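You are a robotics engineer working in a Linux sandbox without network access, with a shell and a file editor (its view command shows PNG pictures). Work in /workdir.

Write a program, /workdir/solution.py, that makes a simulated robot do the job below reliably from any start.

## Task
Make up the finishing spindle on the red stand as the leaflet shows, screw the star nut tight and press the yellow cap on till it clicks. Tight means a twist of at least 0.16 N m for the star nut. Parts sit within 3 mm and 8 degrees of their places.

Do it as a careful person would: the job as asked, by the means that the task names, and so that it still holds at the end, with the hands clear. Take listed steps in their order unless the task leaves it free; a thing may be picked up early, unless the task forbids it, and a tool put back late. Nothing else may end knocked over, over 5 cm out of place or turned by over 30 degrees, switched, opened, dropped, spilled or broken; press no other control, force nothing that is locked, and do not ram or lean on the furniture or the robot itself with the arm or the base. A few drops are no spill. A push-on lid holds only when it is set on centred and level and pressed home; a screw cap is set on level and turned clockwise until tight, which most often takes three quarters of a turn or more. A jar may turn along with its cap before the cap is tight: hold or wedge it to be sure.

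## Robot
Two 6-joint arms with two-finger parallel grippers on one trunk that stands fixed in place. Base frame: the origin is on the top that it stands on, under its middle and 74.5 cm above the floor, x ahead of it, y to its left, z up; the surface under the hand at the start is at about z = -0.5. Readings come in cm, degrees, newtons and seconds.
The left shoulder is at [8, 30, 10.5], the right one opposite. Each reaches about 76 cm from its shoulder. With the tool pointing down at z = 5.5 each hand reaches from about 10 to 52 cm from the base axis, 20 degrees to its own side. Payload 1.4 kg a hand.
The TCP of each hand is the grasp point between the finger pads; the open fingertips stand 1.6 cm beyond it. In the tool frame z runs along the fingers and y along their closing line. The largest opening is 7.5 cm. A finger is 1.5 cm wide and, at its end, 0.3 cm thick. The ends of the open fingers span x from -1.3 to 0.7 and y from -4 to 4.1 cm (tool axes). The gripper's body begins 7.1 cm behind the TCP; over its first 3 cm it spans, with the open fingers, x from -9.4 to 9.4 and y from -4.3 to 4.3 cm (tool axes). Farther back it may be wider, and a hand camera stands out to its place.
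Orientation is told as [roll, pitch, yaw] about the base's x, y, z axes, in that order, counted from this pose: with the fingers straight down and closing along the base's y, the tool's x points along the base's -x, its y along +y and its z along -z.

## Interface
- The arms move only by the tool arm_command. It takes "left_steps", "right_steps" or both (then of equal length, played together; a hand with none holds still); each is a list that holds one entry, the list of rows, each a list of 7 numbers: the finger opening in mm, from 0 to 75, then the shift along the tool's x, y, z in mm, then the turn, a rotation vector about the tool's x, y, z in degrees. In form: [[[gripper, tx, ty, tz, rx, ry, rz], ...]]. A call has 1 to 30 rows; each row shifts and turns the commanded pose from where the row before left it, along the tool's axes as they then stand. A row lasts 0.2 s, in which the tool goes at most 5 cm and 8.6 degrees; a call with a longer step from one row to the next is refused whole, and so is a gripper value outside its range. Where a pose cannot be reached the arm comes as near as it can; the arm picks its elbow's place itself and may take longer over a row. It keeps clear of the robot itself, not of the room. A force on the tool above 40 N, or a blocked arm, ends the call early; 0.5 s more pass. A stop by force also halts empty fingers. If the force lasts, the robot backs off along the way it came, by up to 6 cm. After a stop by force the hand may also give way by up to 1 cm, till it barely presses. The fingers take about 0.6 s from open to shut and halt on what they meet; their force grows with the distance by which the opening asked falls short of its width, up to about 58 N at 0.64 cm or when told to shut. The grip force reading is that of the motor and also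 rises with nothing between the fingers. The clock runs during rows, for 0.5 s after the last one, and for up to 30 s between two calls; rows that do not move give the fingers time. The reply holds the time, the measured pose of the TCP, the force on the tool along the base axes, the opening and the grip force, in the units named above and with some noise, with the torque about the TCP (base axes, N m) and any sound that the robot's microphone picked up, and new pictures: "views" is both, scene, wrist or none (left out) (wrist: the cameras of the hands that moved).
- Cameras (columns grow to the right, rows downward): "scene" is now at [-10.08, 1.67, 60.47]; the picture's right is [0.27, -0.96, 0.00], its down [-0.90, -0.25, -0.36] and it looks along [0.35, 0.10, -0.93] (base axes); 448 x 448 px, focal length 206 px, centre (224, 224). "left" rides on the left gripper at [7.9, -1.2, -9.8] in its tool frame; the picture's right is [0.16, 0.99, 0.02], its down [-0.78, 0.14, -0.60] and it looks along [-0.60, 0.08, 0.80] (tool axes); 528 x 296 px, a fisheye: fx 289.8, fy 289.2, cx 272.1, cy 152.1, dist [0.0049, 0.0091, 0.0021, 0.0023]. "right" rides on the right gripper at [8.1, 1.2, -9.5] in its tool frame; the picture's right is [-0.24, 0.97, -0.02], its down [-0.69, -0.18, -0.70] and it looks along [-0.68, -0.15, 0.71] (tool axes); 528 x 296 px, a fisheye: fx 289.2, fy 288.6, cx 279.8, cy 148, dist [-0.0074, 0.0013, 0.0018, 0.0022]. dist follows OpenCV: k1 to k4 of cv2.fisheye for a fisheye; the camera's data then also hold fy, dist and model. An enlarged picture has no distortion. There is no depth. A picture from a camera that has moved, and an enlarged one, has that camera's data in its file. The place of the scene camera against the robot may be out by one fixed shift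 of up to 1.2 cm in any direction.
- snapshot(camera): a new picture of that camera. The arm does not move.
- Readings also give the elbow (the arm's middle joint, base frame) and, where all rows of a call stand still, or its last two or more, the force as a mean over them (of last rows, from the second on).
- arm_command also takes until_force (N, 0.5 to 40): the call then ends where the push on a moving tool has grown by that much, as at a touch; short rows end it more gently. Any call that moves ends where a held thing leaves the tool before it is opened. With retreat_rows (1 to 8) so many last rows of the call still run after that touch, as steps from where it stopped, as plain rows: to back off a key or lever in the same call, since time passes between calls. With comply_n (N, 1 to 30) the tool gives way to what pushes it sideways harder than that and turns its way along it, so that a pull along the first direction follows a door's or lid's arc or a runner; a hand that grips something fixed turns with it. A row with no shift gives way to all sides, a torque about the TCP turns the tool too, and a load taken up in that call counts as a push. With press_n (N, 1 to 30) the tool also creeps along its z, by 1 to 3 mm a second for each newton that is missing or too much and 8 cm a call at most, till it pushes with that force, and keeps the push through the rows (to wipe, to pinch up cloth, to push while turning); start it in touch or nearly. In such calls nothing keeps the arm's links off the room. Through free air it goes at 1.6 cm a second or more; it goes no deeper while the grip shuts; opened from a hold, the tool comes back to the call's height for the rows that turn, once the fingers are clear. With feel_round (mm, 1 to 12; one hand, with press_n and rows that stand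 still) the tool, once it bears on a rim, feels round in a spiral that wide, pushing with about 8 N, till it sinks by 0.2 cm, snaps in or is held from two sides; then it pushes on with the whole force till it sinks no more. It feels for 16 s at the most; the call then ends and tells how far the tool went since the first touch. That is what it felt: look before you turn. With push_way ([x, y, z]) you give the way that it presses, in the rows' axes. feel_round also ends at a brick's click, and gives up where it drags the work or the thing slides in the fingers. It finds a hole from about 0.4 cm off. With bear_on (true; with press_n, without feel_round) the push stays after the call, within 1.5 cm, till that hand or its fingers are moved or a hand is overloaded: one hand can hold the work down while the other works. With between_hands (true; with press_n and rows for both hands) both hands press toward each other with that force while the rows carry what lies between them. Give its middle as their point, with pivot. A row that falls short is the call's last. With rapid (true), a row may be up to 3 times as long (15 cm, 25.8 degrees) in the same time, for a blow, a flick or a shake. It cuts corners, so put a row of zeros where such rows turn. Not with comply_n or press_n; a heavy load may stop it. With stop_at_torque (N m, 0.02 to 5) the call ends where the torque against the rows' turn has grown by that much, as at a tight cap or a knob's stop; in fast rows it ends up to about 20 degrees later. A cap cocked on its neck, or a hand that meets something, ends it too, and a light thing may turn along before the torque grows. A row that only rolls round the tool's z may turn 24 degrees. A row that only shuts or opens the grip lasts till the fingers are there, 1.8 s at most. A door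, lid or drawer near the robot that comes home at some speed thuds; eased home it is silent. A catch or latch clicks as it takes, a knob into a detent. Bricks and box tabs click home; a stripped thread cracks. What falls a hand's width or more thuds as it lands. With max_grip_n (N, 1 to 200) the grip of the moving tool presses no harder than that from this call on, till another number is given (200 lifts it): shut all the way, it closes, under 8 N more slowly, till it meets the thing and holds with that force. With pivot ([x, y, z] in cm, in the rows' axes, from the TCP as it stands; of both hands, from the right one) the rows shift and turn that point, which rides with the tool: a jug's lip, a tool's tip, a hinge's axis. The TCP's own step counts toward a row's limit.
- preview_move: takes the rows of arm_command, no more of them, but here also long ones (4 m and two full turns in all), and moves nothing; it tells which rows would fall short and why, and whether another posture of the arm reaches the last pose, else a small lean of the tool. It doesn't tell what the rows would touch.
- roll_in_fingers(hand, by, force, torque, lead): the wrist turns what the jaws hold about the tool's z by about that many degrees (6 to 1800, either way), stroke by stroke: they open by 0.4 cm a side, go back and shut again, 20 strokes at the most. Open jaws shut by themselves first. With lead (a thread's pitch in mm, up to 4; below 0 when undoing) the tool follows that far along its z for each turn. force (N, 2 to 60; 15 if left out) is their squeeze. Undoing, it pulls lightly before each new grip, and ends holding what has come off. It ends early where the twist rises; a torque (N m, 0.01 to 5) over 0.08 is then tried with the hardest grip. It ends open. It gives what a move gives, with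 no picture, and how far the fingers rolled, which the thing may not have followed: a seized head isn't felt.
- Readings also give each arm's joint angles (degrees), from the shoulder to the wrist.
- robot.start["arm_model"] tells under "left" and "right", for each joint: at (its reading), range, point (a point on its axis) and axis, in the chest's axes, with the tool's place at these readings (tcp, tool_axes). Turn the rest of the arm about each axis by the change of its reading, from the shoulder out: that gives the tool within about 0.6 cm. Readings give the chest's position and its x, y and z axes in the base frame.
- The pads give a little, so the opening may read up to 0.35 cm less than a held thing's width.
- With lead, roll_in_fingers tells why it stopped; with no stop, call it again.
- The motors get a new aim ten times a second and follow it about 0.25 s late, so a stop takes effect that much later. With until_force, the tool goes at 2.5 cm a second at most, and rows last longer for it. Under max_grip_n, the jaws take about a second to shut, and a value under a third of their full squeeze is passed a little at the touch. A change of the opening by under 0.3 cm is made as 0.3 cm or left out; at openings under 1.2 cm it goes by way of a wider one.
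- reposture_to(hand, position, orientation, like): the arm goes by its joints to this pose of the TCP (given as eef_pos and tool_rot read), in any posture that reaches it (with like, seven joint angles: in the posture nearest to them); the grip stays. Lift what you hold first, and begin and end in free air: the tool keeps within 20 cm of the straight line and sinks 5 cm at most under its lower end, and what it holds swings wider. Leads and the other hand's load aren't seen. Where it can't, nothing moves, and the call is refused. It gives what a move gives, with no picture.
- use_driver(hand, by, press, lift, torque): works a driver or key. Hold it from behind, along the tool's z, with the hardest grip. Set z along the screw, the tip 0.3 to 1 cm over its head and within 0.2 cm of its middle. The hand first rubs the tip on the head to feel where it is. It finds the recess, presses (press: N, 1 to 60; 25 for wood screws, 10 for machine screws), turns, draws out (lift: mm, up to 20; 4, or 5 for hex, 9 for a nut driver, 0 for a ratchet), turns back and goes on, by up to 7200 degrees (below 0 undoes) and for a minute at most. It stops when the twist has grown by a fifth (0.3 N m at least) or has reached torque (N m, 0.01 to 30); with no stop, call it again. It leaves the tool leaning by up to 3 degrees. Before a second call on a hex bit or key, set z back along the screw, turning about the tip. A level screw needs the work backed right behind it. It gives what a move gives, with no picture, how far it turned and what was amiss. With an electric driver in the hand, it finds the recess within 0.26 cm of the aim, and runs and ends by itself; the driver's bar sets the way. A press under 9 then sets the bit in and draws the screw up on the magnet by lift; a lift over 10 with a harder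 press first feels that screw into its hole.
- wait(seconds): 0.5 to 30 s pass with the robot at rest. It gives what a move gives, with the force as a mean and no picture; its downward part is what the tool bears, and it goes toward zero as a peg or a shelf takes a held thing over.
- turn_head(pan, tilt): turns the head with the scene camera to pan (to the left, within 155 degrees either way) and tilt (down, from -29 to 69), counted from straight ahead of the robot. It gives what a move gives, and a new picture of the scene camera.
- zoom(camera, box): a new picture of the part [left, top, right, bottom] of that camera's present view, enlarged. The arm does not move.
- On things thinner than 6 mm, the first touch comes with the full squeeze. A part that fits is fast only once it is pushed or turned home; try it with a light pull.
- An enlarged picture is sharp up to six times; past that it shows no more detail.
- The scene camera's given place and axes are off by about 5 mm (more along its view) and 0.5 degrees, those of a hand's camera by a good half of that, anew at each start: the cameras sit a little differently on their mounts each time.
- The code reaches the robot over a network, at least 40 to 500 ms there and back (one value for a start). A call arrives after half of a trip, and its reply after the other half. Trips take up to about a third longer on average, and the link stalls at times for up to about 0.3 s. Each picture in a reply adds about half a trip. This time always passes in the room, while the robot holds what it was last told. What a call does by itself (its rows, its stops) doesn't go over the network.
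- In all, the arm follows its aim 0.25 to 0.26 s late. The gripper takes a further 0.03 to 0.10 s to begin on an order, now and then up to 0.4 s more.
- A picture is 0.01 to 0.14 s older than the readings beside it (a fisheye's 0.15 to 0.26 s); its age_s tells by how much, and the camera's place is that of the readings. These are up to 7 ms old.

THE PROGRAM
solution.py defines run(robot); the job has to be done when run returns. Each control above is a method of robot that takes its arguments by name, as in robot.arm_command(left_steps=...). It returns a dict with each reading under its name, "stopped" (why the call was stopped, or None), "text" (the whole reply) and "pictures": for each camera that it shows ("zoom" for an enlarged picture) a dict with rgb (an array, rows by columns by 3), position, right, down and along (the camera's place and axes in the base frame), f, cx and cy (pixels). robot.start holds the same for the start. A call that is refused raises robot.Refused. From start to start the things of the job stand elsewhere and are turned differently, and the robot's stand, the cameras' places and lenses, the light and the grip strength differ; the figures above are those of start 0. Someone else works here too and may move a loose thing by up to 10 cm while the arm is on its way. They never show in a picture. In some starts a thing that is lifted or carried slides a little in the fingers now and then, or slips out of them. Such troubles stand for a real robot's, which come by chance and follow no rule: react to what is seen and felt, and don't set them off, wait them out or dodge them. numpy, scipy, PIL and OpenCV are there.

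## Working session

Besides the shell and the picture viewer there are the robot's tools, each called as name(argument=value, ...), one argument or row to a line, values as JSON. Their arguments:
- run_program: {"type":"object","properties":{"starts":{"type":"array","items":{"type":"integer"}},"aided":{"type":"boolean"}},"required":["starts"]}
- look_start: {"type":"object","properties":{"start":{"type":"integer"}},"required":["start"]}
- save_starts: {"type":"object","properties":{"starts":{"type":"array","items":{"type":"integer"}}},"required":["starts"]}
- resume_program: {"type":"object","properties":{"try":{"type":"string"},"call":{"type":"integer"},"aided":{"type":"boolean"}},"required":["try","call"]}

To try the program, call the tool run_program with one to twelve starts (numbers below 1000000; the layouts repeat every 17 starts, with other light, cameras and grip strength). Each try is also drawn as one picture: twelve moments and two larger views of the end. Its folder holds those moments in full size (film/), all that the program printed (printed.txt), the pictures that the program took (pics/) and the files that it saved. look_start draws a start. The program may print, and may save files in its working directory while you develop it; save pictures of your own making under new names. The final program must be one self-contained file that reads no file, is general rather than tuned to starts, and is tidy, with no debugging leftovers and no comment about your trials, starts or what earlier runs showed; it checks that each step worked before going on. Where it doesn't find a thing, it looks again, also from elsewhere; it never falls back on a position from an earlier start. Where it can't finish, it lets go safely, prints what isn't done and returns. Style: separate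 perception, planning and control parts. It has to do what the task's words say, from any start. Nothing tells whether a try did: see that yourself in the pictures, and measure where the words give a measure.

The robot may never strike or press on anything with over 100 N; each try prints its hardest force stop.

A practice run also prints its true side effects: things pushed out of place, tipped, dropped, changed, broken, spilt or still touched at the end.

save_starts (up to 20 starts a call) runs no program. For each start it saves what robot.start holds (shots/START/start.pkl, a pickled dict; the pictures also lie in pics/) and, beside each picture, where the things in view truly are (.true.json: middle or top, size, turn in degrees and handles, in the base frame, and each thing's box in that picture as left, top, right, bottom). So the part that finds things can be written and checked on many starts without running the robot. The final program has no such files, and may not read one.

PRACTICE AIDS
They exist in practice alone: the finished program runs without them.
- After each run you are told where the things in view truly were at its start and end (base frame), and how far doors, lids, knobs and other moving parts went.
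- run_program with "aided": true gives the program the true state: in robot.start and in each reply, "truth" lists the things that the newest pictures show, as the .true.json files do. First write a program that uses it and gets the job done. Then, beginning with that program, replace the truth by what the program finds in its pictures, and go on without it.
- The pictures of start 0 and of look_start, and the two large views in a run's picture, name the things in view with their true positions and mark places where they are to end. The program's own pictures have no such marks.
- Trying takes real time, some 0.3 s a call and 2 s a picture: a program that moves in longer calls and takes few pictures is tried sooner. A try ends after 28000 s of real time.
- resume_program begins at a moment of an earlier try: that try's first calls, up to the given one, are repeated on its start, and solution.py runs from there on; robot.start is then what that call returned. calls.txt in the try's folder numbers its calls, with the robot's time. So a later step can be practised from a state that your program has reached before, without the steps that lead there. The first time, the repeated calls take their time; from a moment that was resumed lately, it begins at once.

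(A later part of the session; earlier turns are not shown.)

```bash
cd /workdir && cat dev/c_shapes.py dev/f_sight.py dev/f_survey.py dev/z_dev.py dev/x5.py
```

```text
def ring_shape(radius, height):
    shape = Shape().barrel(radius, 0, radius, height, 4)
    return shape.circle(radius, 0, 48).circle(radius, height, 48).circle(1.0, 0, 28).circle(1.0, height, 28)


def wheel_shape(radius, face):
    shape = Shape().barrel(radius, 0.3, radius, 1.9, 6).barrel(radius, 1.9, face, 2.2).barrel(2.39, 2.2, 2.39, 3.8, 8)
    shape.circle(radius, 0.3, 64).circle(radius, 1.9, 64).circle(face, 2.22, 64)
    return shape.circle(2.39, 2.2, 48).circle(2.39, 3.8, 64).loop(polygon(1.01, 6), 3.8, 6)


def nut_shape():
    shape = Shape().barrel(1.3, 0, 1.3, 2.0).circle(1.3, 0, 32).circle(0.6, 0, 20).circle(0.6, 2.0, 20)
    for angle in range(0, 360, 60):
        at, arc = 1.73 * heading(angle)[:2], (angle - 105, angle + 105)
        shape.barrel(0.64, 0.7, 0.64, 2.0, 4, at).circle(0.64, 2.0, 10, at, arc).circle(0.64, 0.7, 10, at, arc)
    return shape


def cap_shape():
    shape = Shape().barrel(1.095, 0, 1.095, 1.6, 8).barrel(1.095, 1.6, 0.7, 2.0)
    return shape.circle(0.6, 0, 20).circle(1.095, 0, 32).circle(1.095, 1.6, 32).circle(0.7, 2.0, 24)


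def shaft_shape(length):
    """The six-sided shaft with its thread. The origin is the tip."""
    wide, narrow = polygon(0.985, 6), polygon(0.64, 6)
    shape = Shape().block(wide, -length, wide, -3.93, 24).loop(wide, -3.93, 5).block(wide, -3.93, narrow, -3.44, 4)
    shape.barrel(0.59, -3.44, 0.59, -0.2, 20).barrel(0.59, -0.2, 0.5, 0)
    return shape.circle(0.59, -3.44, 24).circle(0.59, -0.2, 24).circle(0.5, 0, 32)


def stand_shape():
    wide, top = polygon(6.5 * 2 ** 0.5, 4, 45), polygon(6.1 * 2 ** 0.5, 4, 45)
    shape = Shape().block(wide, 0.4, wide, 0.95).block(wide, 0.95, top, 1.4)
    shape.loop(wide, 0.5, 16).loop(wide, 0.95, 16).loop(top, 1.4, 16)
    for at in polygon(5 * 2 ** 0.5, 4, 45):
        bolt = polygon(0.7, 6, 30, at)
        shape.block(bolt, 1.4, bolt, 1.85).loop(bolt, 1.4, 2).loop(bolt, 1.85, 2)
    shape.barrel(4.0, 1.4, 2.6, 2.6).circle(4.0, 1.4, 32).circle(2.6, 2.6, 32)
    shape.barrel(1.8, 2.6, 1.8, COLLAR).circle(1.8, 2.6, 32).circle(1.8, COLLAR, 32)
    return shape.add(shaft_shape(TIP - COLLAR), TIP)


def spindle_shape(stack):
    """The upper end of the spindle with what of the stack reaches up to it. The origin is the tip."""
    shape, z = shaft_shape(12), COLLAR - TIP
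    for kind in stack:
        if z > -11:
            shape.add(kind.shape, z)
        z += kind.height
    return shape


def fingers_shape(opening):
    """The outline of both fingers as the hand's camera sees it, in the tool frame."""
    corners = np.array([[0.59, 2.03, -4.19], [0.59, 0.77, -1.2], [0.58, 0.56, 0.02], [0.59, 0.28, 1.55],
                        [0.52, 0.02, 1.58], [-0.59, 0.0, 1.47], [-3.1, 0.09, -1.28]]) + [0, opening / 2, 0]
    shape = Shape()
    for finger in (corners, corners * [1, -1, 1]):
        for a, b, count in zip(finger, finger[1:], (14, 10, 10, 4, 8, 14)):
            shape.line(a, b, count)
    return shape


def leaflet_shape():
    """The leaflet's border and the lines between its panels, one unit wide, from the middle of its lower edge."""
    shape = Shape().loop(on_leaflet(np.array([[0, 0], [1, 0], [1, 1], [0, 1]]))[:, :2], 0, 40)
    for across in PANEL_COLUMNS[1:-1]:
        shape.line(*on_leaflet(np.array([[across, PANEL_ROWS[0]], [across, PANEL_ROWS[-1]]])), 20)
    for down in PANEL_ROWS[:-1]:
        shape.line(*on_leaflet(np.array([[PANEL_COLUMNS[0], down], [PANEL_COLUMNS[-1], down]])), 20)
    return shape


def on_leaflet(shares):
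    """Points in the leaflet's frame for shares of the page's width and height, counted from its upper left corner."""
    return np.stack([shares[..., 0] - 0.5, 1 - shares[..., 1], 0 * shares[..., 0]], -1) * LEAFLET_SIZE


@dataclass(frozen=True, eq=False)
class Kind:
    """A kind of part at nominal size, with its origin in the middle of its underside.

    At face (radius, height) it has its colour, relative to the mat's grey.
    It is gripped across grip_radius, with the fingers' lowest corner at fingertip, best with them leaning by tilt.
    If it is not round, such grips repeat with a period (degrees).
    A toppled kind is the upright one, turned over by tumble.
    """

    name: str
    shape: Shape
    radius: float
    height: float
    face: tuple
    colour: tuple
    grip_radius: float
    fingertip: tuple
    tilt: float = 36
    period: int = 0
    force: float = 45
    upright: "Kind" = None
    tumble: int = 0

    @property
    def role(self):
        return self.upright or self

    def toppled(self, tumble):
        """The kind on its side (90), with its top towards x, or upside down (180)."""
        lying, R = tumble == 90, turn(1, tumble) @ turn(2, 30)
        height = 2 * self.grip_radius if lying else self.height
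        shape = ToppledShape(self.shape, Pose((height * UP - self.height * R[:, 2]) / 2, R))
        return replace(self, shape=shape, height=height, grip_radius=self.radius, fingertip=(0, 0, height / 2 - 0.7),
                       radius=np.hypot(self.radius, lying * self.height / 2), period=180 if lying else self.period,
                       face=(0.6, 0.85 * height) if lying else (0.9, height), upright=self, tumble=tumble)

    def guesses(self, place, scale):
        """The part at a place, turned in all the ways that make it look different."""
        yaws = range(0, 360, 24) if self.tumble == 90 else range(0, 60, 10) if self.role is NUT else (0,)
        return [Sighting(self.shape, Pose(place, turn(2, yaw)), scale) for yaw in yaws]


COLLAR, SHOULDER, TIP = 3.0, 19.4, 23.03
FLANGE = Kind("flange", ring_shape(2.59, 0.8), radius=2.6, height=0.8, face=(1.8, 0.8),
              colour=(1.4, 1.4, 1.4), grip_radius=2.6, fingertip=(-0.15, 0, 0.05))
SHORT_SPACER = Kind("short spacer", ring_shape(1.69, 1.4), radius=1.7, height=1.4, face=(1.35, 1.4),
                    colour=(1.5, 1.25, 0.55), grip_radius=1.7, fingertip=(-0.2, 0, 0.1))
LONG_SPACER = Kind("long spacer", ring_shape(1.69, 2.2), radius=1.7, height=2.2, face=(1.35, 2.2),
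                   colour=(0.4, 0.65, 1.3), grip_radius=1.7, fingertip=(-0.2, 0, 0.5))
DRUM = Kind("scouring drum", wheel_shape(5.0, 4.6), radius=5.0, height=3.8, face=(3.9, 2.2),
            colour=(1.6, 1.6, 1.7), grip_radius=2.1, fingertip=(-0.2, 0, 2.35), period=60)
BRISTLE = Kind("bristle wheel", wheel_shape(5.95, 5.7), radius=6.0, height=3.8, face=(4.6, 2.2),
               colour=(0.3, 0.25, 0.25), grip_radius=2.1, fingertip=(-0.2, 0, 2.35), period=60)
MOP = Kind("calico mop", wheel_shape(5.63, 5.3), radius=5.6, height=3.8, face=(4.3, 2.2),
           colour=(1.5, 1.5, 1.35), grip_radius=2.1, fingertip=(-0.2, 0, 2.35), period=60)
NUT = Kind("star nut", nut_shape(), radius=2.4, height=2.0, face=(1.1, 2.0),
           colour=(0.33, 0.33, 0.35), grip_radius=2.1, fingertip=(0.0, 0, 0.2), tilt=32, period=60)
CAP = Kind("thread cap", cap_shape(), radius=1.1, height=2.0, face=(0.5, 2.0),
           colour=(1.55, 1.3, 0.4), grip_radius=1.1, fingertip=(-0.2, 0, 0.35), tilt=26, force=15)
WHEELS = (DRUM, BRISTLE, MOP)
TOPPLED = [kind.toppled(90) for kind in (SHORT_SPACER, LONG_SPACER, CAP, NUT)] + [CAP.toppled(180), NUT.toppled(180)]
STAND, BORE = stand_shape(), Shape().loop(polygon(1.01, 6), 3.8, 8)
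LEAFLET_SIZE = np.array([1.0, 0.714, 0.0])
LEAFLET_SLOPE = 60.0
PANEL_COLUMNS, PANEL_ROWS = np.linspace(0.02, 0.98, 5), np.linspace(0.1, 0.98, 4)
LEAFLET = leaflet_shape()


# ======================================================================================
# Perception: close views from a hand's camera
# ======================================================================================


def sight_fingers(view, opening):
    guess = Sighting(fingers_shape(opening), Pose(np.zeros(3)), 1.0)
    edges = Edges(view, blur=0.8)
    found = best_of([refine(edges.slid(near, 0.7), [edges], [0.3, 0.3, 0.3, 0, 0, 0, 0])
                     for near in variations(guess, view, depths=(-1, -0.5, 0, 0.5, 1))])
    return found if found.support > 0.45 else guess


def sight_close(view, guess, doubt, spins=(0,)):
    """A thing that stands within about doubt (cm) of the guess."""
    depths = np.linspace(-doubt, doubt, 2 * int(doubt / 0.6) + 1 + 2 * (doubt < 0.6))
    leans = (-4, 0, 4) if doubt > 2 else (0,)
    freedom = [1, 1, 1, 0.5 + doubt, 0.5 + doubt, 4, 0]
    return search(view, variations(guess, view, depths, leans, leans, spins), doubt + 0.5, freedom)


def sight_bore(view, wheel):
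    """The wheel, spun about its axis until its six-sided bore fits the picture."""
    edges = [Edges(view, blur=0.8)]
    bores = variations(replace(wheel, shape=BORE), view, spins=range(-30, 30, 6))
    bore = best_of([refine(guess, edges, [0.05, 0.05, 0.05, 0, 0, 5, 0], (3, 2, 1.5)) for guess in bores])
    return Edges(view).rated(wheel.nudged([0, 0, 0, *(wrap(bore.pose.yaw - wheel.pose.yaw) * wheel.pose.axis), 0]))


def sight_held(view, guess, closing_line):
    """A part in the fingers, where it may have slid or swivelled, though not along their closing line."""
    spins = (-12, 0, 12) if guess.shape is NUT.shape else (0,)
    freedom = [1, 1, 1, 4, 4, 4, 0]
    unmoved = search(view, variations(guess, view, (-0.4, 0, 0.4), (-4, 0, 4), spins=spins), 0.4, freedom)
    moved = search(view, variations(guess, view, (-1, -0.5, 0, 0.5, 1), range(-16, 17, 4), spins=spins), 1.5, freedom,
                   doubt=lambda found: abs((found.pose.p - guess.pose.p) @ closing_line) > 0.5)
    return moved if moved.support > unmoved.support + 0.03 else unmoved


# ======================================================================================
# Perception: the bench from the head camera
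# ======================================================================================

TABLE_HEIGHT = -0.5
WHITE = 259.0
ON_THE_TABLE = [1, 1, 0.05, 0.2, 0.2, 6, 0.005]


def colour_at(view, points):
    return np.median(Edges.sample(view.rgb, np.clip(view.project(points), 0, view.size - 1)), 0) + 4.0


def colour_gap(a, b):
    """How unlike two colours are; a difference in hue counts more than one in brightness."""
    ratio = np.log(np.add(a, 0.7) / np.add(b, 0.7))
    return np.hypot(ratio.mean(-1), 4 * ratio.std(-1))


def red_patches(view):
    """Places on the table, within the arms' reach, of red patches about as large as the stand's plate."""
    tone = cv2.blur(view.rgb.astype(np.float32), (3, 3)) + 5
    tone /= np.median(tone, (0, 1))
    labels, _ = ndimage.label(tone[..., 0] > 1.6 * tone[..., 1:].max(2))
    patches = []
    for label in np.flatnonzero(np.bincount(labels.ravel())[1:] > 60) + 1:
        points = view.on_level(np.argwhere(labels == label)[:, ::-1], TABLE_HEIGHT + 1)
        (x, y), sides, _ = cv2.minAreaRect(points[:, :2].astype(np.float32))
        if np.hypot(x, y) < 65 and 5 < min(sides) and max(sides) < 24:
            patches.append((np.abs(np.array(sides) - 12.5).sum(), x, y))
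    return [np.array([x, y, TABLE_HEIGHT]) for _, x, y in sorted(patches)]


def sight_stand(view, place):
    guesses = [Sighting(STAND, Pose(place, turn(2, yaw)), scale)
               for yaw in range(0, 90, 6) for scale in (0.92, 0.98, 1.04)]
    freedom, edges = [1, 1, 0.15, 0.3, 0.3, 5, 0.04], [Edges(view)]
    found = search(view, guesses, 3, freedom, level=True)
    return best_of([refine(found.nudged([0, 0, 0, 0, 0, yaw, 0]), edges, freedom) for yaw in (0, 90)])


def leaflet_guesses(view, stand):
    """Bright boards with a dark title that lean back behind the stand and face it, best first."""
    around, away, skew, width = (a.ravel() for a in np.meshgrid(
        np.arange(-135, 136, 3), np.arange(14, 36, 1.5), np.arange(-45, 46, 5), np.arange(36, 49, 3)))
    origins = stand + away[:, None] * heading(around)
    axes = turn(2, around + skew - 90) @ turn(0, LEAFLET_SLOPE)
    grey = np.log(view.rgb.min(2).astype(np.float32) + 10)
    paper = cv2.GaussianBlur(cv2.morphologyEx(grey, cv2.MORPH_CLOSE, np.ones((5, 5))), (0, 0), 1)
    ink = paper - cv2.GaussianBlur(grey, (0, 0), 1.5)

    def read(image, shares):
        pixels = view.project(origins[:, None] + width[:, None, None] * (on_leaflet(shares) @ axes.swapaxes(1, 2)))
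        return np.where(view.shows(pixels), Edges.sample(image, pixels), np.nan)

    steps = np.linspace(0.08, 0.92, 6)
    border = np.array([place for share in steps for place in [(share, 0), (share, 1), (0, share), (1, share)]])
    inward = 0.022 * ((border == 0) * 1.0 - (border == 1))
    signs = np.hstack([read(paper, border + inward) - read(paper, border - inward),
                       read(ink, np.array([(0.65 * share, 0.05) for share in steps])) - 0.15])
    scores = np.nansum(np.clip(signs, -0.1, 0.25), 1)
    guesses = []
    for _ in range(24):
        i = scores.argmax()
        guesses.append(Sighting(LEAFLET, Pose(origins[i], axes[i]), width[i]))
        scores[np.linalg.norm(origins - origins[i], axis=1) < 2] = -np.inf
    return guesses


def page_corners(leaflet):
    return leaflet.pose(on_leaflet(np.array([[0, 0], [1, 0], [1, 1], [0, 1]])) * leaflet.scale)


def sight_leaflet(view, guesses):
    freedom = [2, 2, 0.1, 0.7, 0.7, 5, 0.05]
    coarse, fine = [Edges(view.halved())], [Edges(view)]
    return best_of([refine(refine(guess, coarse, freedom, (8, 6, 4, 3, 2)), fine, freedom) for guess in guesses])


def panel_colour(view, leaflet, step, boxes):
    """The colour, relative to the paper's, within boxes that are given as shares of a step's panel."""
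    row, column = divmod(step - 1, 4)
    corner, size = [PANEL_COLUMNS[column], PANEL_ROWS[row]], [np.diff(PANEL_COLUMNS)[0], np.diff(PANEL_ROWS)[0]]

    def colour(areas):
        shares = np.array([(across, down) for left, top, right, bottom in areas
                           for across in np.linspace(left, right, 12) for down in np.linspace(top, bottom, 12)])
        return colour_at(view, leaflet.pose(on_leaflet(corner + shares * size) * leaflet.scale))

    return colour(boxes) / colour([(0.08, 0.45, 0.25, 0.7), (0.75, 0.45, 0.92, 0.7)])


def read_leaflet(view, leaflet):
    """The parts in the order shown. A spacer is told by its icon, a wheel by its face in the panel that follows."""

    def matched(printed, steps, boxes):
        seen = [panel_colour(view, leaflet, step, boxes) for step in steps]
        return min(itertools.permutations(printed), key=lambda kinds: sum(
            colour_gap(colour, printed[kind]) ** 2 for kind, colour in zip(kinds, seen)))

    wheels = matched({DRUM: (0.87, 0.88, 0.9), BRISTLE: (0.33, 0.33, 0.33), MOP: (0.9, 0.88, 0.82)},
                     (4, 6, 8), [(0.24, 0.88, 0.31, 0.96), (0.69, 0.88, 0.76, 0.96)])
    spacers = matched({SHORT_SPACER: (0.6, 0.44, 0.23), LONG_SPACER: (0.17, 0.24, 0.46)},
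                      (4, 6), [(0.87, 0.07, 0.95, 0.14)])
    return [FLANGE, wheels[0], spacers[0], wheels[1], spacers[1], wheels[2], FLANGE, NUT, CAP]


def likeness(view, kind, sighting, grey):
    """How well a sighting fits a kind of part: by its edges, and by the colour of its face against the mat's grey."""
    face = colour_at(view, sighting.pose(lifted(polygon(kind.face[0], 24), kind.face[1]) * sighting.scale))
    glares = (1, 1.4, 2) if face.max() > WHITE - 10 else (1,)
    gap = min(colour_gap(face / grey, np.minimum(glare * np.power(kind.colour, contrast), WHITE / grey))
              for glare in glares for contrast in (1, 1.5))
    return sighting.support - 0.6 * max(gap - 0.3, 0)


def grid(middle, count, step=10.0):
    steps = (np.arange(count) - (count - 1) / 2) * step
    return middle + np.array([(x, y, 0) for x in steps for y in steps])


def colour_spots(view, kind, table, grey):
    """The few places on the table where the picture comes nearest to a kind's colour."""
    gaps = colour_gap((cv2.blur(view.rgb.astype(float), (7, 7)) + 4) / grey, kind.colour)
    lowest = gaps == ndimage.minimum_filter(gaps, 25)
    pixels = np.argwhere(lowest)[gaps[lowest].argsort()[:8], ::-1]
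    return view.on_level(pixels, table + kind.face[1]) - kind.face[1] * UP


def spot_parts(view, kinds, cells, scale, grey):
    """Whatever looks like one of these kinds of part, around a grid of places on the table: (likeness, part)."""
    coarse, fine, spotted = Edges(view.halved()), Edges(view), []
    for kind in kinds + [kind for kind in TOPPLED if kind.upright in kinds]:
        edges = coarse if kind in WHEELS else fine
        places, reach = (colour_spots(view, kind, cells[0, 2], grey), 2.5) if kind.tumble == 90 else (cells, 6)
        rough = [best_of([edges.slid(guess, reach, level=True) for guess in kind.guesses(place, scale)])
                 for place in places]
        for found in sorted(rough, key=lambda found: -found.support)[:6]:
            found = refine(found, [fine], ON_THE_TABLE, (3, 2, 1.5))
            if view.shows(view.project(found.pose.p), kind.radius * view.pixels_per_cm(found.pose.p) / 2):
                spotted.append((likeness(view, kind, found, grey), Part(kind, found.pose, None, askew=kind in TOPPLED)))
    return spotted


def sight_loose(view, kind, place, scale, grey):
    """A part near a place on the table, standing, propped on something or lying on its side: (likeness, part)."""
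    standing = search(view, kind.guesses(place, scale), 2, ON_THE_TABLE, level=True)
    standing = sight_bore(view, standing) if kind in WHEELS else standing
    leans = range(-24, 25, 8)
    propped = search(view, variations(standing, view, (-1, -3), leans, leans), 2, [1, 1, 1, 8, 8, 6, 0.003])
    ways = [(standing, Part(kind, standing.pose.upright()))]
    rise = max(propped.pose.p[2] - place[2], kind.radius * np.sin(np.radians(propped.pose.lean)))
    if propped.support > standing.support + 0.06 and rise > 0.35:
        pose = Pose(view.on_level(view.project(propped.pose.p), place[2] + rise), propped.pose.R)
        ways.append((propped, Part(kind, pose, askew=True)))
    for toppled in TOPPLED:
        if toppled.upright is kind:
            lying = search(view, toppled.guesses(place, scale), 2, ON_THE_TABLE, level=True)
            ways.append((lying, Part(toppled, lying.pose, askew=True)))
    found, part = max(ways, key=lambda way: way[0].support)
    return likeness(view, part.kind, found, grey), part


def clutter(edges, place, radius, grey):
    """Near zero where a round patch of the table shows the bare mat."""
    points = place + np.vstack([lifted(polygon(r, int(12 * r)), 0) for r in np.arange(0.5, radius, 0.3)])
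    pixels = edges.view.project(points)
    busy = np.linalg.norm(edges.sample(edges.grain, pixels), axis=1) > 0.6
    return 10 * np.mean(busy | ~edges.view.shows(pixels)) + colour_gap(colour_at(edges.view, points) / grey, np.ones(3))


def sight_on_spindle(view, kind, world, grey):
    """The likeliest sighting of a part on the spindle: anywhere above the stack, or askew on the shaft's shoulder."""
    edges, leans = Edges(view), range(-30, 31, 10)
    heights = np.arange(-0.3, world.tip[2] - world.seat[2] + 0.5, 0.15)
    guesses = [guess for height in heights for guess in kind.guesses(world.seat + height * UP, world.scale)]
    if kind in (FLANGE, SHORT_SPACER, LONG_SPACER):
        hanging, = kind.guesses(world.stand.p + SHOULDER * world.scale * UP, world.scale)
        guesses += variations(hanging, view, nods=leans, leans=leans)

    def score(found):
        return likeness(view, kind, found, grey)

    rough = sorted((edges.slid(guess, 0.5) for guess in guesses), key=score)
    return max((refine(found, [edges], [0.3, 0.3, 0.3, 3, 3, 6, 0]) for found in rough[-5:]), key=score)


def distinct(spotted):
    """Of spotted parts that would overlap, the likeliest. Wheels come first, since a hub looks like a flange."""
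    kept = []
    for score, part in sorted(spotted, key=lambda entry: -entry[0] - (entry[1].kind in WHEELS and entry[0] > 0.4)):
        if not any(part.overlaps(other) for _, other in kept):
            kept.append((score, part))
    return kept


# ---- dev hooks
import pickle, time, os, traceback
np.set_printoptions(precision=2,suppress=True,linewidth=200)
DEV={'n':0,'calls':0,'rec':[],'link':None}
def log(*a):
    with open('log.txt','a') as f: f.write(' '.join(str(round(x,2) if isinstance(x,float) else x) for x in a)+'\n')
START=int(os.getcwd().split('start')[-1]) if 'start' in os.getcwd() else -1
def hook(owner,name):
    def deco(fn):
        d=globals() if owner is None else None;orig=d[name] if d else getattr(owner,name)
        def w(*a,**k): return fn(orig,*a,**k)
        d.__setitem__(name,w) if d else setattr(owner,name,w)
    return deco
@hook(Link,'call')
def _(o,s,c,**k):
    DEV['link']=s;r=o(s,c,**k);DEV['calls']+=1
    x=[x for x in r['text'].split('\n') if not x.startswith(('left_','right_','clock','chest','head','left joints','right joints','hardest','stops so','every row'))]
    if x and c not in('zoom','snapshot','turn_head'): log('    <',DEV['calls'],c,*x)
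    return r
def show(a,tag):
    log('  %s %s #%d t%.0f'%(a.hand[0],tag,DEV['calls'],a.link.readings['clock']),a.pose.p,'miss',a.miss,'g',a.reading('grip_width'),'lag',a.order-a.motors(),''.join('-0+'[int(x)+1] for x in a.side),*(('F',a.reading('contact_force'),'M',a.reading('moment')) if DEV.get('F') else ()))
for _n in ('move','swing','settle','grip'):
    @hook(Arm,_n)
    def _(o,s,*a,_n=_n,**k):
        r=o(s,*a,**k);show(s,_n);return r
@hook(None,'search')
def _(o,view,guesses,*a,**k):
    s=o(view,guesses,*a,**k);DEV['n']+=1;g=guesses[len(guesses)//2];im=view.rgb.copy()
    for u,v in Edges(view).trace(s)[1]: cv2.circle(im,(int(u+.5),int(v+.5)),1,(0,255,0),-1)
    cv2.imwrite('s%03d.jpg'%DEV['n'],im[...,::-1])
    log('    sight',DEV['n'],'#%d'%DEV['calls'],'off',s.pose.p-g.pose.p,'lean',np.degrees(s.pose.axis[:2]),'yaw %.1f (%.1f) sup %.2f'%(s.pose.yaw,wrap(s.pose.yaw-g.pose.yaw),s.support))
    DEV['rec'].append(dict(n=DEV['n'],call=DEV['calls'],cam=(view.pose.p,view.pose.R),guess=(g.pose.p,g.pose.R),found=(s.pose.p,s.pose.R),scale=s.scale,sup=s.support,by=[f.name for f in traceback.extract_stack()][-6:]))
    return s
@hook(Calibration,'learn')
def _(o,s,*a): o(s,*a);log('    cal',s.values[:4],'%.3f'%s.values[4],s.values[5:].reshape(2,-1)[HANDS.index(a[0])])
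@hook(Fitter,'see_held')
def _(o,s):
    g=o(s);log('    held tilt %.1f twist %.1f'%(g.tilt,wrap(g.twist,60)),'tip',g.tool(FINGERTIP),'roll %.1f'%np.degrees(g.tool.R[2,1]));return g
@hook(Surveyor,'close_up')
def _(o,s,p,*a):
    r=o(s,p,*a);log('   close_up',p.kind.name,p.pose.p,'yaw %.0f like %.2f'%(p.pose.yaw%60,r),*(['PROPPED',p.pose.axis] if p.askew else []));p.askew and log('NOTE toppled' if p.kind.upright else 'NOTE propped');return r
@hook(Surveyor,'pose_on_spindle')
def _(o,s,k):
    r=o(s,k);log('   on_spindle',k.name,r and '%.1f'%(r.p[2]-s.world.seat[2])+('/%d'%r.lean)*(r.lean>4));return r
@hook(None,'sight_on_spindle')
def _(o,view,k,w,grey):
    s=o(view,k,w,grey);im=view.rgb.copy();DEV['n']+=1
    for u,v in Edges(view).trace(s)[1]: cv2.circle(im,(int(u+.5),int(v+.5)),1,(0,255,0),-1)
    cv2.imwrite('s%03d.jpg'%DEV['n'],im[...,::-1]);log('    sight',DEV['n'],'on spindle',s.pose.p-w.seat,'lean',np.degrees(s.pose.axis[:2]),'sup %.2f like %.2f'%(s.support,likeness(view,k,s,grey)));dump((view,k,w),'on%03d.pkl'%DEV['n']);return s
@hook(Job,'best_pick')
def _(o,s,p,m):
    r=o(s,p,m);log('   best_pick',m,*([r[0],r[1].arm.hand,r[2].pose.p,'tilt',r[3].tilt,'az',r[4]] if r[1] else []));return r
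@hook(Job,'fit')
def _(o,s,k):
    log('=====',k.name,'t%.0f'%DEV['link'].readings['clock']);checkpoint(s);return o(s,k)
@hook(Fitter,'twist')
def _(o,s,*a):
    DEV['F']=True;r=o(s,*a);log('   TWIST',r);return r
@hook(Arm,'press')
def _(o,s,p,n): o(s,p,n);show(s,'press %d'%n)
def print(*a): log('PRINT',*a)
def tr(name,near=None):
    r=DEV['link'].call('snapshot',camera='scene');ts=[t for t in r.get('truth',[]) if name in t['name']]
    if not ts:
        for h in HANDS: ts+=[t for t in DEV['link'].call('snapshot',camera=h).get('truth',[]) if name in t['name']]
    t=max(ts,key=lambda t:t['centre'][2]) if ts else None
    log('      T',*([t['centre'],t['yaw'],t['tilt'],t['foot_top_z']] if t else []));return t
def _table():
    t={id(v):k for k,v in globals().items() if isinstance(v,(type,Kind,Shape))};t[id(DEV['link'])]='@link';t.update({id(k):'TOPPLED[%d]'%i for i,k in enumerate(TOPPLED)});return t
def dump(obj,name):
    t=_table()
    class P(pickle.Pickler):
        def persistent_id(s,o): return t.get(id(o))
    P(open(name,'wb')).dump(obj)
def undump(name,link):
    class U(pickle.Unpickler):
        def persistent_load(s,k): return link if k=='@link' else eval(k)
    return U(open(name,'rb')).load()
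def checkpoint(obj): dump(obj,'ck%d.pkl'%DEV['calls']);log('CHECKPOINT',DEV['calls']);pickle.dump(DEV['rec'],open('sights.pkl','wb'))
@hook(Job,'work')
def _(o,j):
    w=j.world;log(w.stand.p,w.stand.yaw,w.scale,w.leaflet.pose.p,w.leaflet.support,''.join(k.name[:2] for k in j.order),[f.arm.hand for f in j.fitters])
    try: o(j)
    finally: checkpoint(j)
@hook(Fitter,'set_down')
def _(o,s,p): log('   set_down',s.arm.grasp.kind.name,p);o(s,p)
@hook(Fitter,'look_down_on')
def _(o,s,p): log('   hand scan',p);return o(s,p)
@hook(None,'run')
def _(o,robot):
    try: o(robot)
    except Exception: log(traceback.format_exc())
```

run_program(
  starts=[558,559,560,561,562,563,564,565,566,567,568,569],
)

```text
start 558: the program ran to its end; ended at 1161 s after 699 calls; force stops 0; side effects: none; picture: runs/057_start558/film.png
truly, at the start (base frame, cm): spindle flange middle [21.7, 9.5, 0.2], turned -131.0 degrees; scouring drum middle [19.3, -24.8, 1.6], turned -97.0 degrees; short spacer middle [15.1, -4.5, 0.5], turned -149.0 degrees; bristle wheel middle [35.0, 40.1, 1.6], turned -24.0 degrees; long spacer middle [38.9, 4.4, 0.9], turned 116.0 degrees; calico mop middle [26.3, -57.1, 1.6], turned -132.0 degrees; spindle flange middle [35.8, -25.2, 0.2], turned 112.0 degrees; star nut middle [34.6, 24.1, 0.8], turned 128.0 degrees; thread cap middle [12.5, -14.6, 0.8], turned 131.0 degrees; spindle leaflet middle [54.2, -5.2, 13.0], turned -101.0 degrees; burnishing wax tin middle [63.5, -55.0, 3.1], turned -149.0 degrees; sandal footbed middle [36.6, 65.6, 2.8], turned -1.0 degrees
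truly, at the end (base frame, cm): scouring drum middle [25.1, -11.0, 5.1], turned 29.0 degrees; bristle wheel middle [25.1, -11.0, 9.9], turned -91.0 degrees; long spacer middle [25.1, -11.0, 12.7], turned 86.0 degrees; calico mop middle [25.0, -11.0, 15.5], turned -31.0 degrees; spindle flange middle [25.0, -11.0, 17.6], turned 154.0 degrees; star nut middle [25.1, -11.0, 19.0], turned -49.0 degrees; thread cap middle [25.1, -11.0, 21.1], turned 158.0 degrees
Setback: the scouring drum is not where it was seen.
Setback: the right arm did not finish a move: stopped in row 9 (right hand): the held thing left the tool; the commanded pose is now the measured one.
The spindle is made up: the star nut is tight and the cap has clicked.

start 559: the program ran to its end; ended at 1151 s after 644 calls; force stops 0; side effects: none; picture: runs/057_start559/film.png
truly, at the start (base frame, cm): spindle flange middle [32.9, -20.4, -0.4], turned -158.0 degrees; scouring drum middle [18.7, -28.4, 1.1], turned -153.0 degrees; short spacer middle [44.2, -39.9, -0.1], turned 153.0 degrees; bristle wheel middle [25.2, 30.8, 1.1], turned -58.0 degrees; long spacer middle [1.5, 15.8, 0.3], turned -165.0 degrees; calico mop middle [27.5, -52.0, 1.1], turned 90.0 degrees; spindle flange middle [29.2, -13.2, -0.4], turned -9.0 degrees; star nut middle [33.0, 51.9, 0.2], turned -150.0 degrees; thread cap middle [34.2, 22.0, 0.2], turned -20.0 degrees; spindle leaflet middle [51.3, 7.0, 13.3], turned -88.0 degrees; burnishing wax tin middle [66.4, -43.3, 2.1], turned 133.0 degrees
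truly, at the end (base frame, cm): scouring drum middle [25.5, -2.4, 4.8], turned -85.0 degrees; bristle wheel middle [25.4, -2.4, 10.0], turned -146.0 degrees; calico mop middle [25.4, -2.4, 15.9], turned -145.0 degrees; spindle flange middle [25.4, -2.3, 18.2], turned -55.0 degrees; star nut middle [25.4, -2.4, 19.7], turned 39.0 degrees; thread cap middle [25.4, -2.4, 21.9], turned -64.0 degrees; spindle leaflet middle [51.3, 7.0, 13.3], turned -88.0 degrees
The spindle is made up: the star nut is tight and the cap has clicked.

start 560: the program ran to its end; ended at 1116 s after 688 calls; force stops 0; side effects: none; picture: runs/057_start560/film.png
truly, at the start (base frame, cm): spindle flange middle [39.6, 0.8, -0.6], turned 58.0 degrees; scouring drum middle [26.2, -45.8, 0.8], turned -46.0 degrees; short spacer middle [37.7, -18.4, -0.3], turned -103.0 degrees; bristle wheel middle [33.5, 29.6, 0.8], turned 63.0 degrees; long spacer middle [18.1, -43.0, 0.0], turned 107.0 degrees; calico mop middle [21.1, -64.8, 0.8], turned -82.0 degrees; spindle flange middle [28.6, -5.8, -0.6], turned -130.0 degrees; star nut middle [45.1, 5.5, -0.1], turned 101.0 degrees; thread cap middle [20.7, 2.9, -0.1], turned -178.0 degrees; spindle leaflet middle [58.9, -20.4, 12.0], turned -83.0 degrees; sandal footbed middle [40.0, 51.8, 1.8], turned 21.0 degrees; jute platform middle [36.2, 62.0, 0.9], turned 21.0 degrees; parts board middle [37.3, 62.4, 0.7], turned -69.0 degrees
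truly, at the end (base frame, cm): spindle flange middle [27.6, -19.5, 16.8], turned 28.0 degrees; scouring drum middle [27.6, -19.6, 4.3], turned 32.0 degrees; bristle wheel middle [27.6, -19.5, 9.1], turned 31.0 degrees; calico mop middle [27.6, -19.5, 14.7], turned -29.0 degrees; star nut middle [27.6, -19.5, 18.2], turned 180.0 degrees; thread cap middle [27.6, -19.5, 20.3], turned 140.0 degrees; sandal footbed middle [40.0, 51.8, 1.8], turned 21.0 degrees; spindle leaflet middle [58.9, -20.4, 12.0], turned -83.0 degrees; jute platform middle [36.2, 62.0, 0.9], turned 21.0 degrees
Setback: the flange is not where it was seen.
Setback: the right arm did not finish a move: stopped in row 8 (right hand): the held thing left the tool; the commanded pose is now the measured one.
Setback: the left arm did not finish a move: stopped in row 14 (left hand): the held thing left the tool; the commanded pose is now the measured one.
The spindle is made up: the star nut is tight and the cap has clicked.

start 561: the program ran to its end; ended at 1329 s after 682 calls; force stops 0; side effects: none; picture: runs/057_start561/film.png
truly, at the start (base frame, cm): spindle flange middle [44.7, 37.1, -0.1], turned 48.0 degrees; scouring drum middle [-1.9, 17.0, 1.3], turned 95.0 degrees; short spacer middle [8.1, 14.9, 0.2], turned -50.0 degrees; bristle wheel middle [69.5, 25.7, 1.3], turned -54.0 degrees; long spacer middle [29.1, 31.2, 0.6], turned 152.0 degrees; calico mop middle [-12.7, -1.2, 1.3], turned -101.0 degrees; spindle flange middle [41.5, 2.8, -0.1], turned -140.0 degrees; star nut middle [32.1, 2.6, 0.5], turned -118.0 degrees; thread cap middle [21.7, 3.6, 0.5], turned -61.0 degrees; spindle leaflet middle [40.5, -13.8, 13.4], turned -170.0 degrees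; valet box leaflet middle [37.9, -49.1, 13.4], turned 16.0 degrees
truly, at the end (base frame, cm): spindle flange middle [30.8, 14.1, 17.6], turned 4.0 degrees; scouring drum middle [30.8, 14.0, 4.9], turned -115.0 degrees; bristle wheel middle [30.8, 14.0, 9.8], turned -55.0 degrees; long spacer middle [30.8, 14.0, 12.6], turned 94.0 degrees; calico mop middle [30.8, 14.0, 15.5], turned -55.0 degrees; spindle flange middle [30.8, 14.0, 2.7], turned 168.0 degrees; star nut middle [30.8, 14.0, 19.0], turned -63.0 degrees; thread cap middle [30.8, 14.0, 21.2], turned -34.0 degrees; spindle leaflet middle [40.5, -13.8, 13.4], turned -170.0 degrees; valet box leaflet middle [37.9, -49.1, 13.4], turned 16.0 degrees
Setback: the left arm did not finish a move: stopped in row 5 (left hand): the held thing left the tool; the commanded pose is now the measured one.
The spindle is made up: the star nut is tight and the cap has clicked.

start 562: the program ran to its end; ended at 1332 s after 674 calls; force stops 0; side effects: none; picture: runs/057_start562/film.png
truly, at the start (base frame, cm): spindle flange middle [47.2, 22.3, 0.1], turned -164.0 degrees; scouring drum middle [19.5, -25.4, 1.6], turned 175.0 degrees; short spacer middle [15.3, 22.3, 0.4], turned 17.0 degrees; bristle wheel middle [25.7, -49.4, 1.6], turned -74.0 degrees; long spacer middle [11.5, -8.4, 0.8], turned 55.0 degrees; calico mop middle [18.9, 37.1, 1.6], turned -89.0 degrees; spindle flange middle [33.1, -21.9, 0.1], turned 42.0 degrees; star nut middle [36.5, 20.0, 0.7], turned 122.0 degrees; thread cap middle [28.6, 11.3, 0.7], turned -34.0 degrees; spindle leaflet middle [57.5, -5.9, 13.0], turned -86.0 degrees; burnishing wax tin middle [59.6, -53.8, 2.7], turned -147.0 degrees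; sandal footbed middle [43.0, 70.5, 2.8], turned -6.0 degrees
truly, at the end (base frame, cm): spindle flange middle [25.5, -4.4, 18.4], turned -132.0 degrees; scouring drum middle [25.5, -4.4, 5.3], turned -156.0 degrees; bristle wheel middle [25.5, -4.4, 10.4], turned 25.0 degrees; calico mop middle [25.5, -4.4, 16.2], turned 144.0 degrees; star nut middle [25.5, -4.4, 19.9], turned 70.0 degrees; thread cap middle [25.5, -4.4, 22.1], turned -58.0 degrees
Setback: the flange is not where it was seen.
The spindle is made up: the star nut is tight and the cap has clicked.

start 563: the program ran to its end; ended at 1212 s after 653 calls; force stops 0; side effects: none; picture: runs/057_start563/film.png
truly, at the start (base frame, cm): spindle flange middle [26.8, -0.7, 0.0], turned -159.0 degrees; scouring drum middle [15.8, -49.9, 1.5], turned 103.0 degrees; short spacer middle [25.2, -38.6, 0.3], turned -122.0 degrees; bristle wheel middle [36.8, -52.1, 1.5], turned 141.0 degrees; long spacer middle [20.0, 14.1, 0.7], turned -60.0 degrees; calico mop middle [39.0, 19.8, 1.5], turned -144.0 degrees; spindle flange middle [21.3, -9.6, 0.0], turned 117.0 degrees; star nut middle [40.0, -12.3, 0.6], turned 67.0 degrees; thread cap middle [12.3, -1.1, 0.6], turned 93.0 degrees; spindle leaflet middle [57.8, -10.8, 12.0], turned -76.0 degrees; sandal footbed middle [30.7, 55.2, 2.4], turned 5.0 degrees; jute platform middle [29.7, 66.2, 1.5], turned 5.0 degrees; parts board middle [30.9, 66.3, 1.3], turned -85.0 degrees; sole cement tin middle [77.8, 40.7, 4.8], turned 152.0 degrees
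truly, at the end (base frame, cm): spindle flange middle [25.5, -20.5, 3.0], turned -150.0 degrees; scouring drum middle [25.5, -20.5, 5.3], turned -148.0 degrees; bristle wheel middle [25.5, -20.5, 10.4], turned 154.0 degrees; long spacer middle [25.6, -20.6, 13.4], turned -120.0 degrees; calico mop middle [25.5, -20.6, 16.4], turned 154.0 degrees; spindle flange middle [25.5, -20.5, 18.7], turned 63.0 degrees; star nut middle [25.5, -20.5, 20.1], turned 129.0 degrees; thread cap middle [25.5, -20.5, 22.4], turned 30.0 degrees; sandal footbed middle [30.7, 55.2, 2.4], turned 5.0 degrees; spindle leaflet middle [57.8, -10.8, 12.0], turned -76.0 degrees
The spindle is made up: the star nut is tight and the cap has clicked.

start 564: the program ran to its end; ended at 1175 s after 629 calls; force stops 0; side effects: none; picture: runs/057_start564/film.png
truly, at the start (base frame, cm): spindle flange middle [14.4, 11.5, -0.3], turned -82.0 degrees; scouring drum middle [14.7, -7.6, 1.1], turned -62.0 degrees; short spacer middle [37.2, 21.5, -0.1], turned -72.0 degrees; bristle wheel middle [14.1, 54.7, 1.1], turned -75.0 degrees; long spacer middle [25.3, 27.2, 0.3], turned -38.0 degrees; calico mop middle [29.7, -31.8, 1.1], turned -121.0 degrees; spindle flange middle [31.2, -8.8, -0.3], turned -137.0 degrees; star nut middle [32.8, -0.8, 0.2], turned 54.0 degrees; thread cap middle [31.5, 38.3, 0.2], turned 164.0 degrees; spindle leaflet middle [58.4, 19.2, 12.5], turned -93.0 degrees; burnishing wax tin middle [55.2, -39.5, 2.2], turned -132.0 degrees; oddments tray middle [13.5, -62.0, 0.4], turned -129.0 degrees
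truly, at the end (base frame, cm): spindle flange middle [26.6, 11.8, 17.4], turned -114.0 degrees; scouring drum middle [26.6, 11.8, 4.7], turned -36.0 degrees; short spacer middle [26.6, 11.8, 7.1], turned -93.0 degrees; bristle wheel middle [26.6, 11.9, 9.6], turned -157.0 degrees; long spacer middle [26.5, 11.9, 12.4], turned -10.0 degrees; calico mop middle [26.6, 11.8, 15.2], turned -36.0 degrees; spindle flange middle [26.6, 11.9, 2.5], turned -97.0 degrees; star nut middle [26.6, 11.9, 18.8], turned 125.0 degrees; thread cap middle [26.6, 11.9, 21.0], turned 104.0 degrees; burnishing wax tin middle [55.2, -39.5, 2.2], turned -132.0 degrees; spindle leaflet middle [58.4, 19.2, 12.5], turned -93.0 degrees
The spindle is made up: the star nut is tight and the cap has clicked.

start 565: the program ran to its end; ended at 1188 s after 672 calls; force stops 0; side effects: none; picture: runs/057_start565/film.png
truly, at the start (base frame, cm): spindle flange middle [38.4, -10.2, 0.3], turned -120.0 degrees; scouring drum middle [36.6, -48.5, 1.8], turned -94.0 degrees; short spacer middle [12.4, -50.5, 0.6], turned 146.0 degrees; bristle wheel middle [27.9, 17.7, 1.8], turned 1.0 degrees; long spacer middle [36.4, -17.9, 1.0], turned 82.0 degrees; calico mop middle [16.8, -62.5, 1.8], turned 35.0 degrees; spindle flange middle [35.8, -34.6, 0.3], turned -179.0 degrees; star nut middle [15.2, 7.6, 0.9], turned -66.0 degrees; spindle leaflet middle [56.1, -16.3, 14.2], turned -91.0 degrees; sandal footbed middle [39.2, 56.0, 2.8], turned -2.0 degrees; jute platform middle [39.7, 67.8, 1.9], turned -2.0 degrees; parts board middle [40.9, 67.7, 1.7], turned -92.0 degrees; burnishing wax tin middle [65.2, -63.1, 2.7], turned -122.0 degrees
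truly, at the end (base frame, cm): spindle flange middle [26.0, -20.3, 18.6], turned -81.0 degrees; scouring drum middle [26.1, -20.2, 5.5], turned -32.0 degrees; bristle wheel middle [26.1, -20.2, 10.5], turned -92.0 degrees; calico mop middle [26.0, -20.3, 16.4], turned 88.0 degrees; star nut middle [26.0, -20.2, 20.1], turned -94.0 degrees; thread cap middle [26.0, -20.2, 22.3], turned -52.0 degrees; spindle leaflet middle [56.1, -16.3, 14.2], turned -91.0 degrees; sandal footbed middle [39.2, 56.0, 2.8], turned -2.0 degrees
Setback: the right arm did not finish a move: stopped in row 8 (right hand): the held thing left the tool; the commanded pose is now the measured one.
Setback: the flange is not where it was seen.
The spindle is made up: the star nut is tight and the cap has clicked.

start 566: the program ran to its end; ended at 1009 s after 612 calls; force stops 0; side effects: none; picture: runs/057_start566/film.png
truly, at the start (base frame, cm): spindle flange middle [29.4, 16.0, -0.3], turned -117.0 degrees; scouring drum middle [16.6, -18.2, 1.1], turned 147.0 degrees; short spacer middle [38.3, 3.2, 0.0], turned 30.0 degrees; bristle wheel middle [38.9, -48.4, 1.1], turned -119.0 degrees; long spacer middle [30.5, -27.1, 0.4], turned -43.0 degrees; calico mop middle [29.1, 32.1, 1.1], turned -6.0 degrees; spindle flange middle [9.8, -9.1, -0.3], turned 32.0 degrees; star nut middle [41.6, -21.3, 0.3], turned 107.0 degrees; thread cap middle [8.2, 9.8, 0.3], turned -66.0 degrees; spindle leaflet middle [58.4, 0.0, 11.6], turned -94.0 degrees; sandal footbed middle [30.8, 65.5, 2.4], turned 4.0 degrees; sole cement tin middle [76.2, 54.4, 4.5], turned 73.0 degrees
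truly, at the end (base frame, cm): spindle flange middle [26.7, -11.7, 2.5], turned -152.0 degrees; scouring drum middle [26.7, -11.7, 4.6], turned 157.0 degrees; short spacer middle [26.8, -11.7, 7.0], turned 8.0 degrees; bristle wheel middle [26.8, -11.6, 9.5], turned -26.0 degrees; calico mop middle [26.8, -11.6, 15.0], turned -86.0 degrees; spindle flange middle [26.8, -11.7, 17.2], turned -31.0 degrees; star nut middle [26.7, -11.6, 18.5], turned -36.0 degrees; thread cap middle [26.7, -11.6, 20.7], turned -124.0 degrees
The spindle is made up: the star nut is tight and the cap has clicked.

start 567: the program ran to its end; ended at 1174 s after 697 calls; force stops 0; side effects: none; picture: runs/057_start567/film.png
truly, at the start (base frame, cm): spindle flange middle [21.7, -0.1, -0.4], turned 127.0 degrees; scouring drum middle [11.0, 15.1, 1.1], turned -63.0 degrees; short spacer middle [32.7, 30.9, -0.1], turned -92.0 degrees; bristle wheel middle [43.6, -54.9, 1.1], turned 56.0 degrees; long spacer middle [30.1, 12.2, 0.3], turned 30.0 degrees; calico mop middle [48.4, -33.1, 1.1], turned 177.0 degrees; spindle flange middle [37.7, -13.8, -0.4], turned 129.0 degrees; star nut middle [29.7, 21.7, 0.2], turned 102.0 degrees; thread cap middle [42.6, -19.9, 0.2], turned -67.0 degrees; spindle leaflet middle [56.1, -4.6, 11.5], turned -91.0 degrees; sandal footbed middle [21.0, 62.7, 2.0], turned -16.0 degrees; burnishing wax tin middle [68.2, -61.1, 2.0], turned -153.0 degrees; sole cement tin middle [79.3, 48.4, 4.6], turned 80.0 degrees
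truly, at the end (base frame, cm): scouring drum middle [24.6, -11.6, 4.9], turned -86.0 degrees; short spacer middle [24.6, -11.6, 7.5], turned -172.0 degrees; bristle wheel middle [24.6, -11.5, 10.0], turned 154.0 degrees; long spacer middle [24.5, -11.6, 13.0], turned 11.0 degrees; calico mop middle [24.6, -11.6, 16.0], turned -85.0 degrees; spindle flange middle [24.6, -11.6, 18.3], turned 113.0 degrees; star nut middle [24.6, -11.6, 19.7], turned -175.0 degrees; thread cap middle [24.6, -11.6, 22.0], turned -40.0 degrees; sandal footbed middle [21.0, 62.7, 2.0], turned -16.0 degrees
Setback: the flange is not where it was seen.
The spindle is made up: the star nut is tight and the cap has clicked.

start 568: the program ran to its end; ended at 1085 s after 611 calls; force stops 0; side effects: none; picture: runs/057_start568/film.png
truly, at the start (base frame, cm): spindle flange middle [28.4, 22.8, -0.6], turned 51.0 degrees; scouring drum middle [8.3, -13.9, 0.9], turned -34.0 degrees; short spacer middle [26.1, -2.9, -0.3], turned 73.0 degrees; bristle wheel middle [33.4, 54.1, 0.9], turned 117.0 degrees; long spacer middle [31.0, 37.4, 0.1], turned 122.0 degrees; calico mop middle [32.4, -14.4, 0.9], turned 32.0 degrees; spindle flange middle [36.5, 0.7, -0.6], turned 21.0 degrees; star nut middle [16.9, 2.7, 0.0], turned -111.0 degrees; thread cap middle [23.1, 34.7, 0.0], turned 27.0 degrees; spindle leaflet middle [59.7, 15.8, 12.2], turned -106.0 degrees; burnishing wax tin middle [65.7, -46.8, 2.1], turned -134.0 degrees
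truly, at the end (base frame, cm): spindle flange middle [28.4, 10.9, 17.5], turned 98.0 degrees; scouring drum middle [28.4, 10.9, 4.5], turned 27.0 degrees; bristle wheel middle [28.3, 10.9, 9.5], turned 25.0 degrees; long spacer middle [28.4, 10.9, 12.4], turned 66.0 degrees; calico mop middle [28.3, 10.9, 15.3], turned 25.0 degrees; spindle flange middle [28.4, 10.9, 2.3], turned 49.0 degrees; star nut middle [28.4, 10.9, 18.9], turned 136.0 degrees; thread cap middle [28.4, 10.9, 21.1], turned -72.0 degrees; spindle leaflet middle [59.7, 15.8, 12.2], turned -106.0 degrees
The spindle is made up: the star nut is tight and the cap has clicked.

start 569: the program ran to its end; ended at 1300 s after 689 calls; force stops 0; side effects: none; picture: runs/057_start569/film.png
truly, at the start (base frame, cm): spindle flange middle [29.2, 10.6, 0.1], turned -155.0 degrees; scouring drum middle [30.3, -54.7, 1.6], turned -59.0 degrees; short spacer middle [13.4, -23.6, 0.4], turned -166.0 degrees; bristle wheel middle [24.4, 37.4, 1.6], turned -35.0 degrees; long spacer middle [16.4, 4.7, 0.8], turned -21.0 degrees; calico mop middle [31.8, -36.4, 1.6], turned 51.0 degrees; spindle flange middle [30.7, -23.0, 0.1], turned 117.0 degrees; star nut middle [32.8, 1.1, 0.7], turned 81.0 degrees; thread cap middle [12.0, 11.8, 0.7], turned 90.0 degrees; spindle leaflet middle [55.7, -3.9, 12.4], turned -102.0 degrees; sandal footbed middle [43.4, 61.0, 2.8], turned 11.0 degrees; burnishing wax tin middle [58.5, -57.3, 2.7], turned -135.0 degrees; jute platform middle [41.0, 72.8, 1.8], turned 11.0 degrees
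truly, at the end (base frame, cm): spindle flange middle [26.1, -8.9, 3.1], turned 172.0 degrees; scouring drum middle [26.1, -8.9, 5.4], turned 26.0 degrees; bristle wheel middle [26.1, -8.9, 10.5], turned -154.0 degrees; calico mop middle [26.1, -9.0, 16.4], turned 147.0 degrees; spindle flange middle [26.1, -9.0, 18.6], turned 156.0 degrees; star nut middle [26.1, -8.9, 20.1], turned 160.0 degrees; thread cap middle [26.1, -8.9, 22.4], turned 44.0 degrees; sandal footbed middle [43.4, 61.0, 2.8], turned 11.0 degrees
The spindle is made up: the star nut is tight and the cap has clicked.
```

```bash
cd /workdir; cat dev/x13.py dev/x10.py dev/x8.py; ls runs | tail -15; cat runs/056*/log.txt | head -20; grep -h "heard" runs/05[345]_*/log.txt | sed 's/.*heard/heard/' | cut -c1-80 | sort | uniq -c | sort -rn | head -20
```

```text
def run(robot):
    link=Link(robot);DEV['link']=link;DEV['F']=True
    try:
        t=tr('bristle');log(t)
    except Exception: log(traceback.format_exc())
import glob
@hook(Fitter,'set_down')
def _(o,s,p): log('   set_down',s.arm.grasp.kind.name,p,'tilt',s.arm.grasp.tilt);n=s.arm.grasp.kind.name;o(s,p);tr(n)
@hook(Fitter,'look_down_on')
def _(o,s,p): log('   hand scan',p);return o(s,p)
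def run(robot):
    link=Link(robot);DEV['link']=link
    try:
        j=undump('/workdir/runs/046_start419/ck354.pkl',link);w=j.world
        j.surveyor.head.pan=None;w.last_place=None
        for f in j.fitters: f.arm.rest();f.arm.opening=f.arm.reading('grip_width')
        for k in j.order[len(w.stack):]: j.fit(k)
        print('is made up')
    except Exception: log(traceback.format_exc())
@hook(Job,'work')
def _(o,j):
    w=j.world;log(w.stand.p,w.stand.yaw,w.scale,w.leaflet.pose.p,w.leaflet.support,''.join(k.name[:2] for k in j.order),[f.arm.hand for f in j.fitters])
    try: o(j)
    finally: checkpoint(j)
@hook(Fitter,'set_down')
def _(o,s,p): log('   set_down',s.arm.grasp.kind.name,p);o(s,p)
@hook(Fitter,'look_down_on')
def _(o,s,p): log('   hand scan',p);return o(s,p)
@hook(None,'run')
def _(o,robot):
    try: o(robot)
    except Exception: log(traceback.format_exc())
RNG=np.random.default_rng(START);DROP={'armed':False,'done':set()}
@hook(Fitter,'hover')
def _(o,s):
    k=len(s.world.stack);DROP['armed']=k not in DROP['done'];DROP['done'].add(k)
    return o(s)
@hook(Arm,'send')
def _(o,s,orders,**k):
    if DROP['armed'] and len(orders)>8:
        DROP['armed']=False;n=int(RNG.integers(3,min(len(orders)-3,26)));orders=np.clip(orders,s.kin.low,s.kin.high)
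        rows=s.rows(orders)[:n+3]
        for r in rows[n:]: r[0]=10*s.grasp.opening
        s.link.call('arm_command',**{s.hand+'_steps':[rows]});s.rest();s.grip(0);s.link.call('wait',seconds=2)
        r=s.link.call('snapshot',camera='scene');nm=s.grasp.kind.name
        ts=[t for t in r['truth'] if nm in t['name'] and not any(np.linalg.norm(p.pose.p[:2]-t['centre'][:2])<1.5 for p in s.calibration.world.parts(s.grasp.kind))]
        log('NOTE DROP%s>'%s.pose.p.astype(int).tolist(),*['%s/%d'%(np.round(t['centre']).astype(int).tolist(),t['tilt']) for t in ts])
        raise Trouble('drop')
    return o(s,orders,**k)
@hook(Job,'fit')
def _(o,s,k):
    if k is NUT:
        for kk in (NUT,CAP):
            DROP['done']=set()
            for i in range(2):
                with s.recovering(): f=s.fetch(kk);f.hover();s.put_aside(f)
        raise Trouble('end')
    return o(s,k)
Job.ATTEMPTS=4
055_start556
055_start557
056_start556
057_start558
057_start559
057_start560
057_start561
057_start562
057_start563
057_start564
057_start565
057_start566
057_start567
057_start568
057_start569
      T [14.5, -11.2, 0.6] -124.0 88 [-7.1, 8.2]
{'name': 'bristle wheel', 'centre': [14.5, -11.2, 0.6], 'size': [11.1, 11.1, 3.5], 'yaw': -124.0, 'tilt': 88, 'foot_top_z': [-7.1, 8.2]}
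     30 heard: snap
      2 heard: thud stopped in row 7 (left hand): the held thing left the tool; the comm
      1 heard: thud stopped in row 5 (left hand): the held thing left the tool; the comm
      1 heard: thud stopped in row 11 (right hand): the held thing left the tool; the co
```

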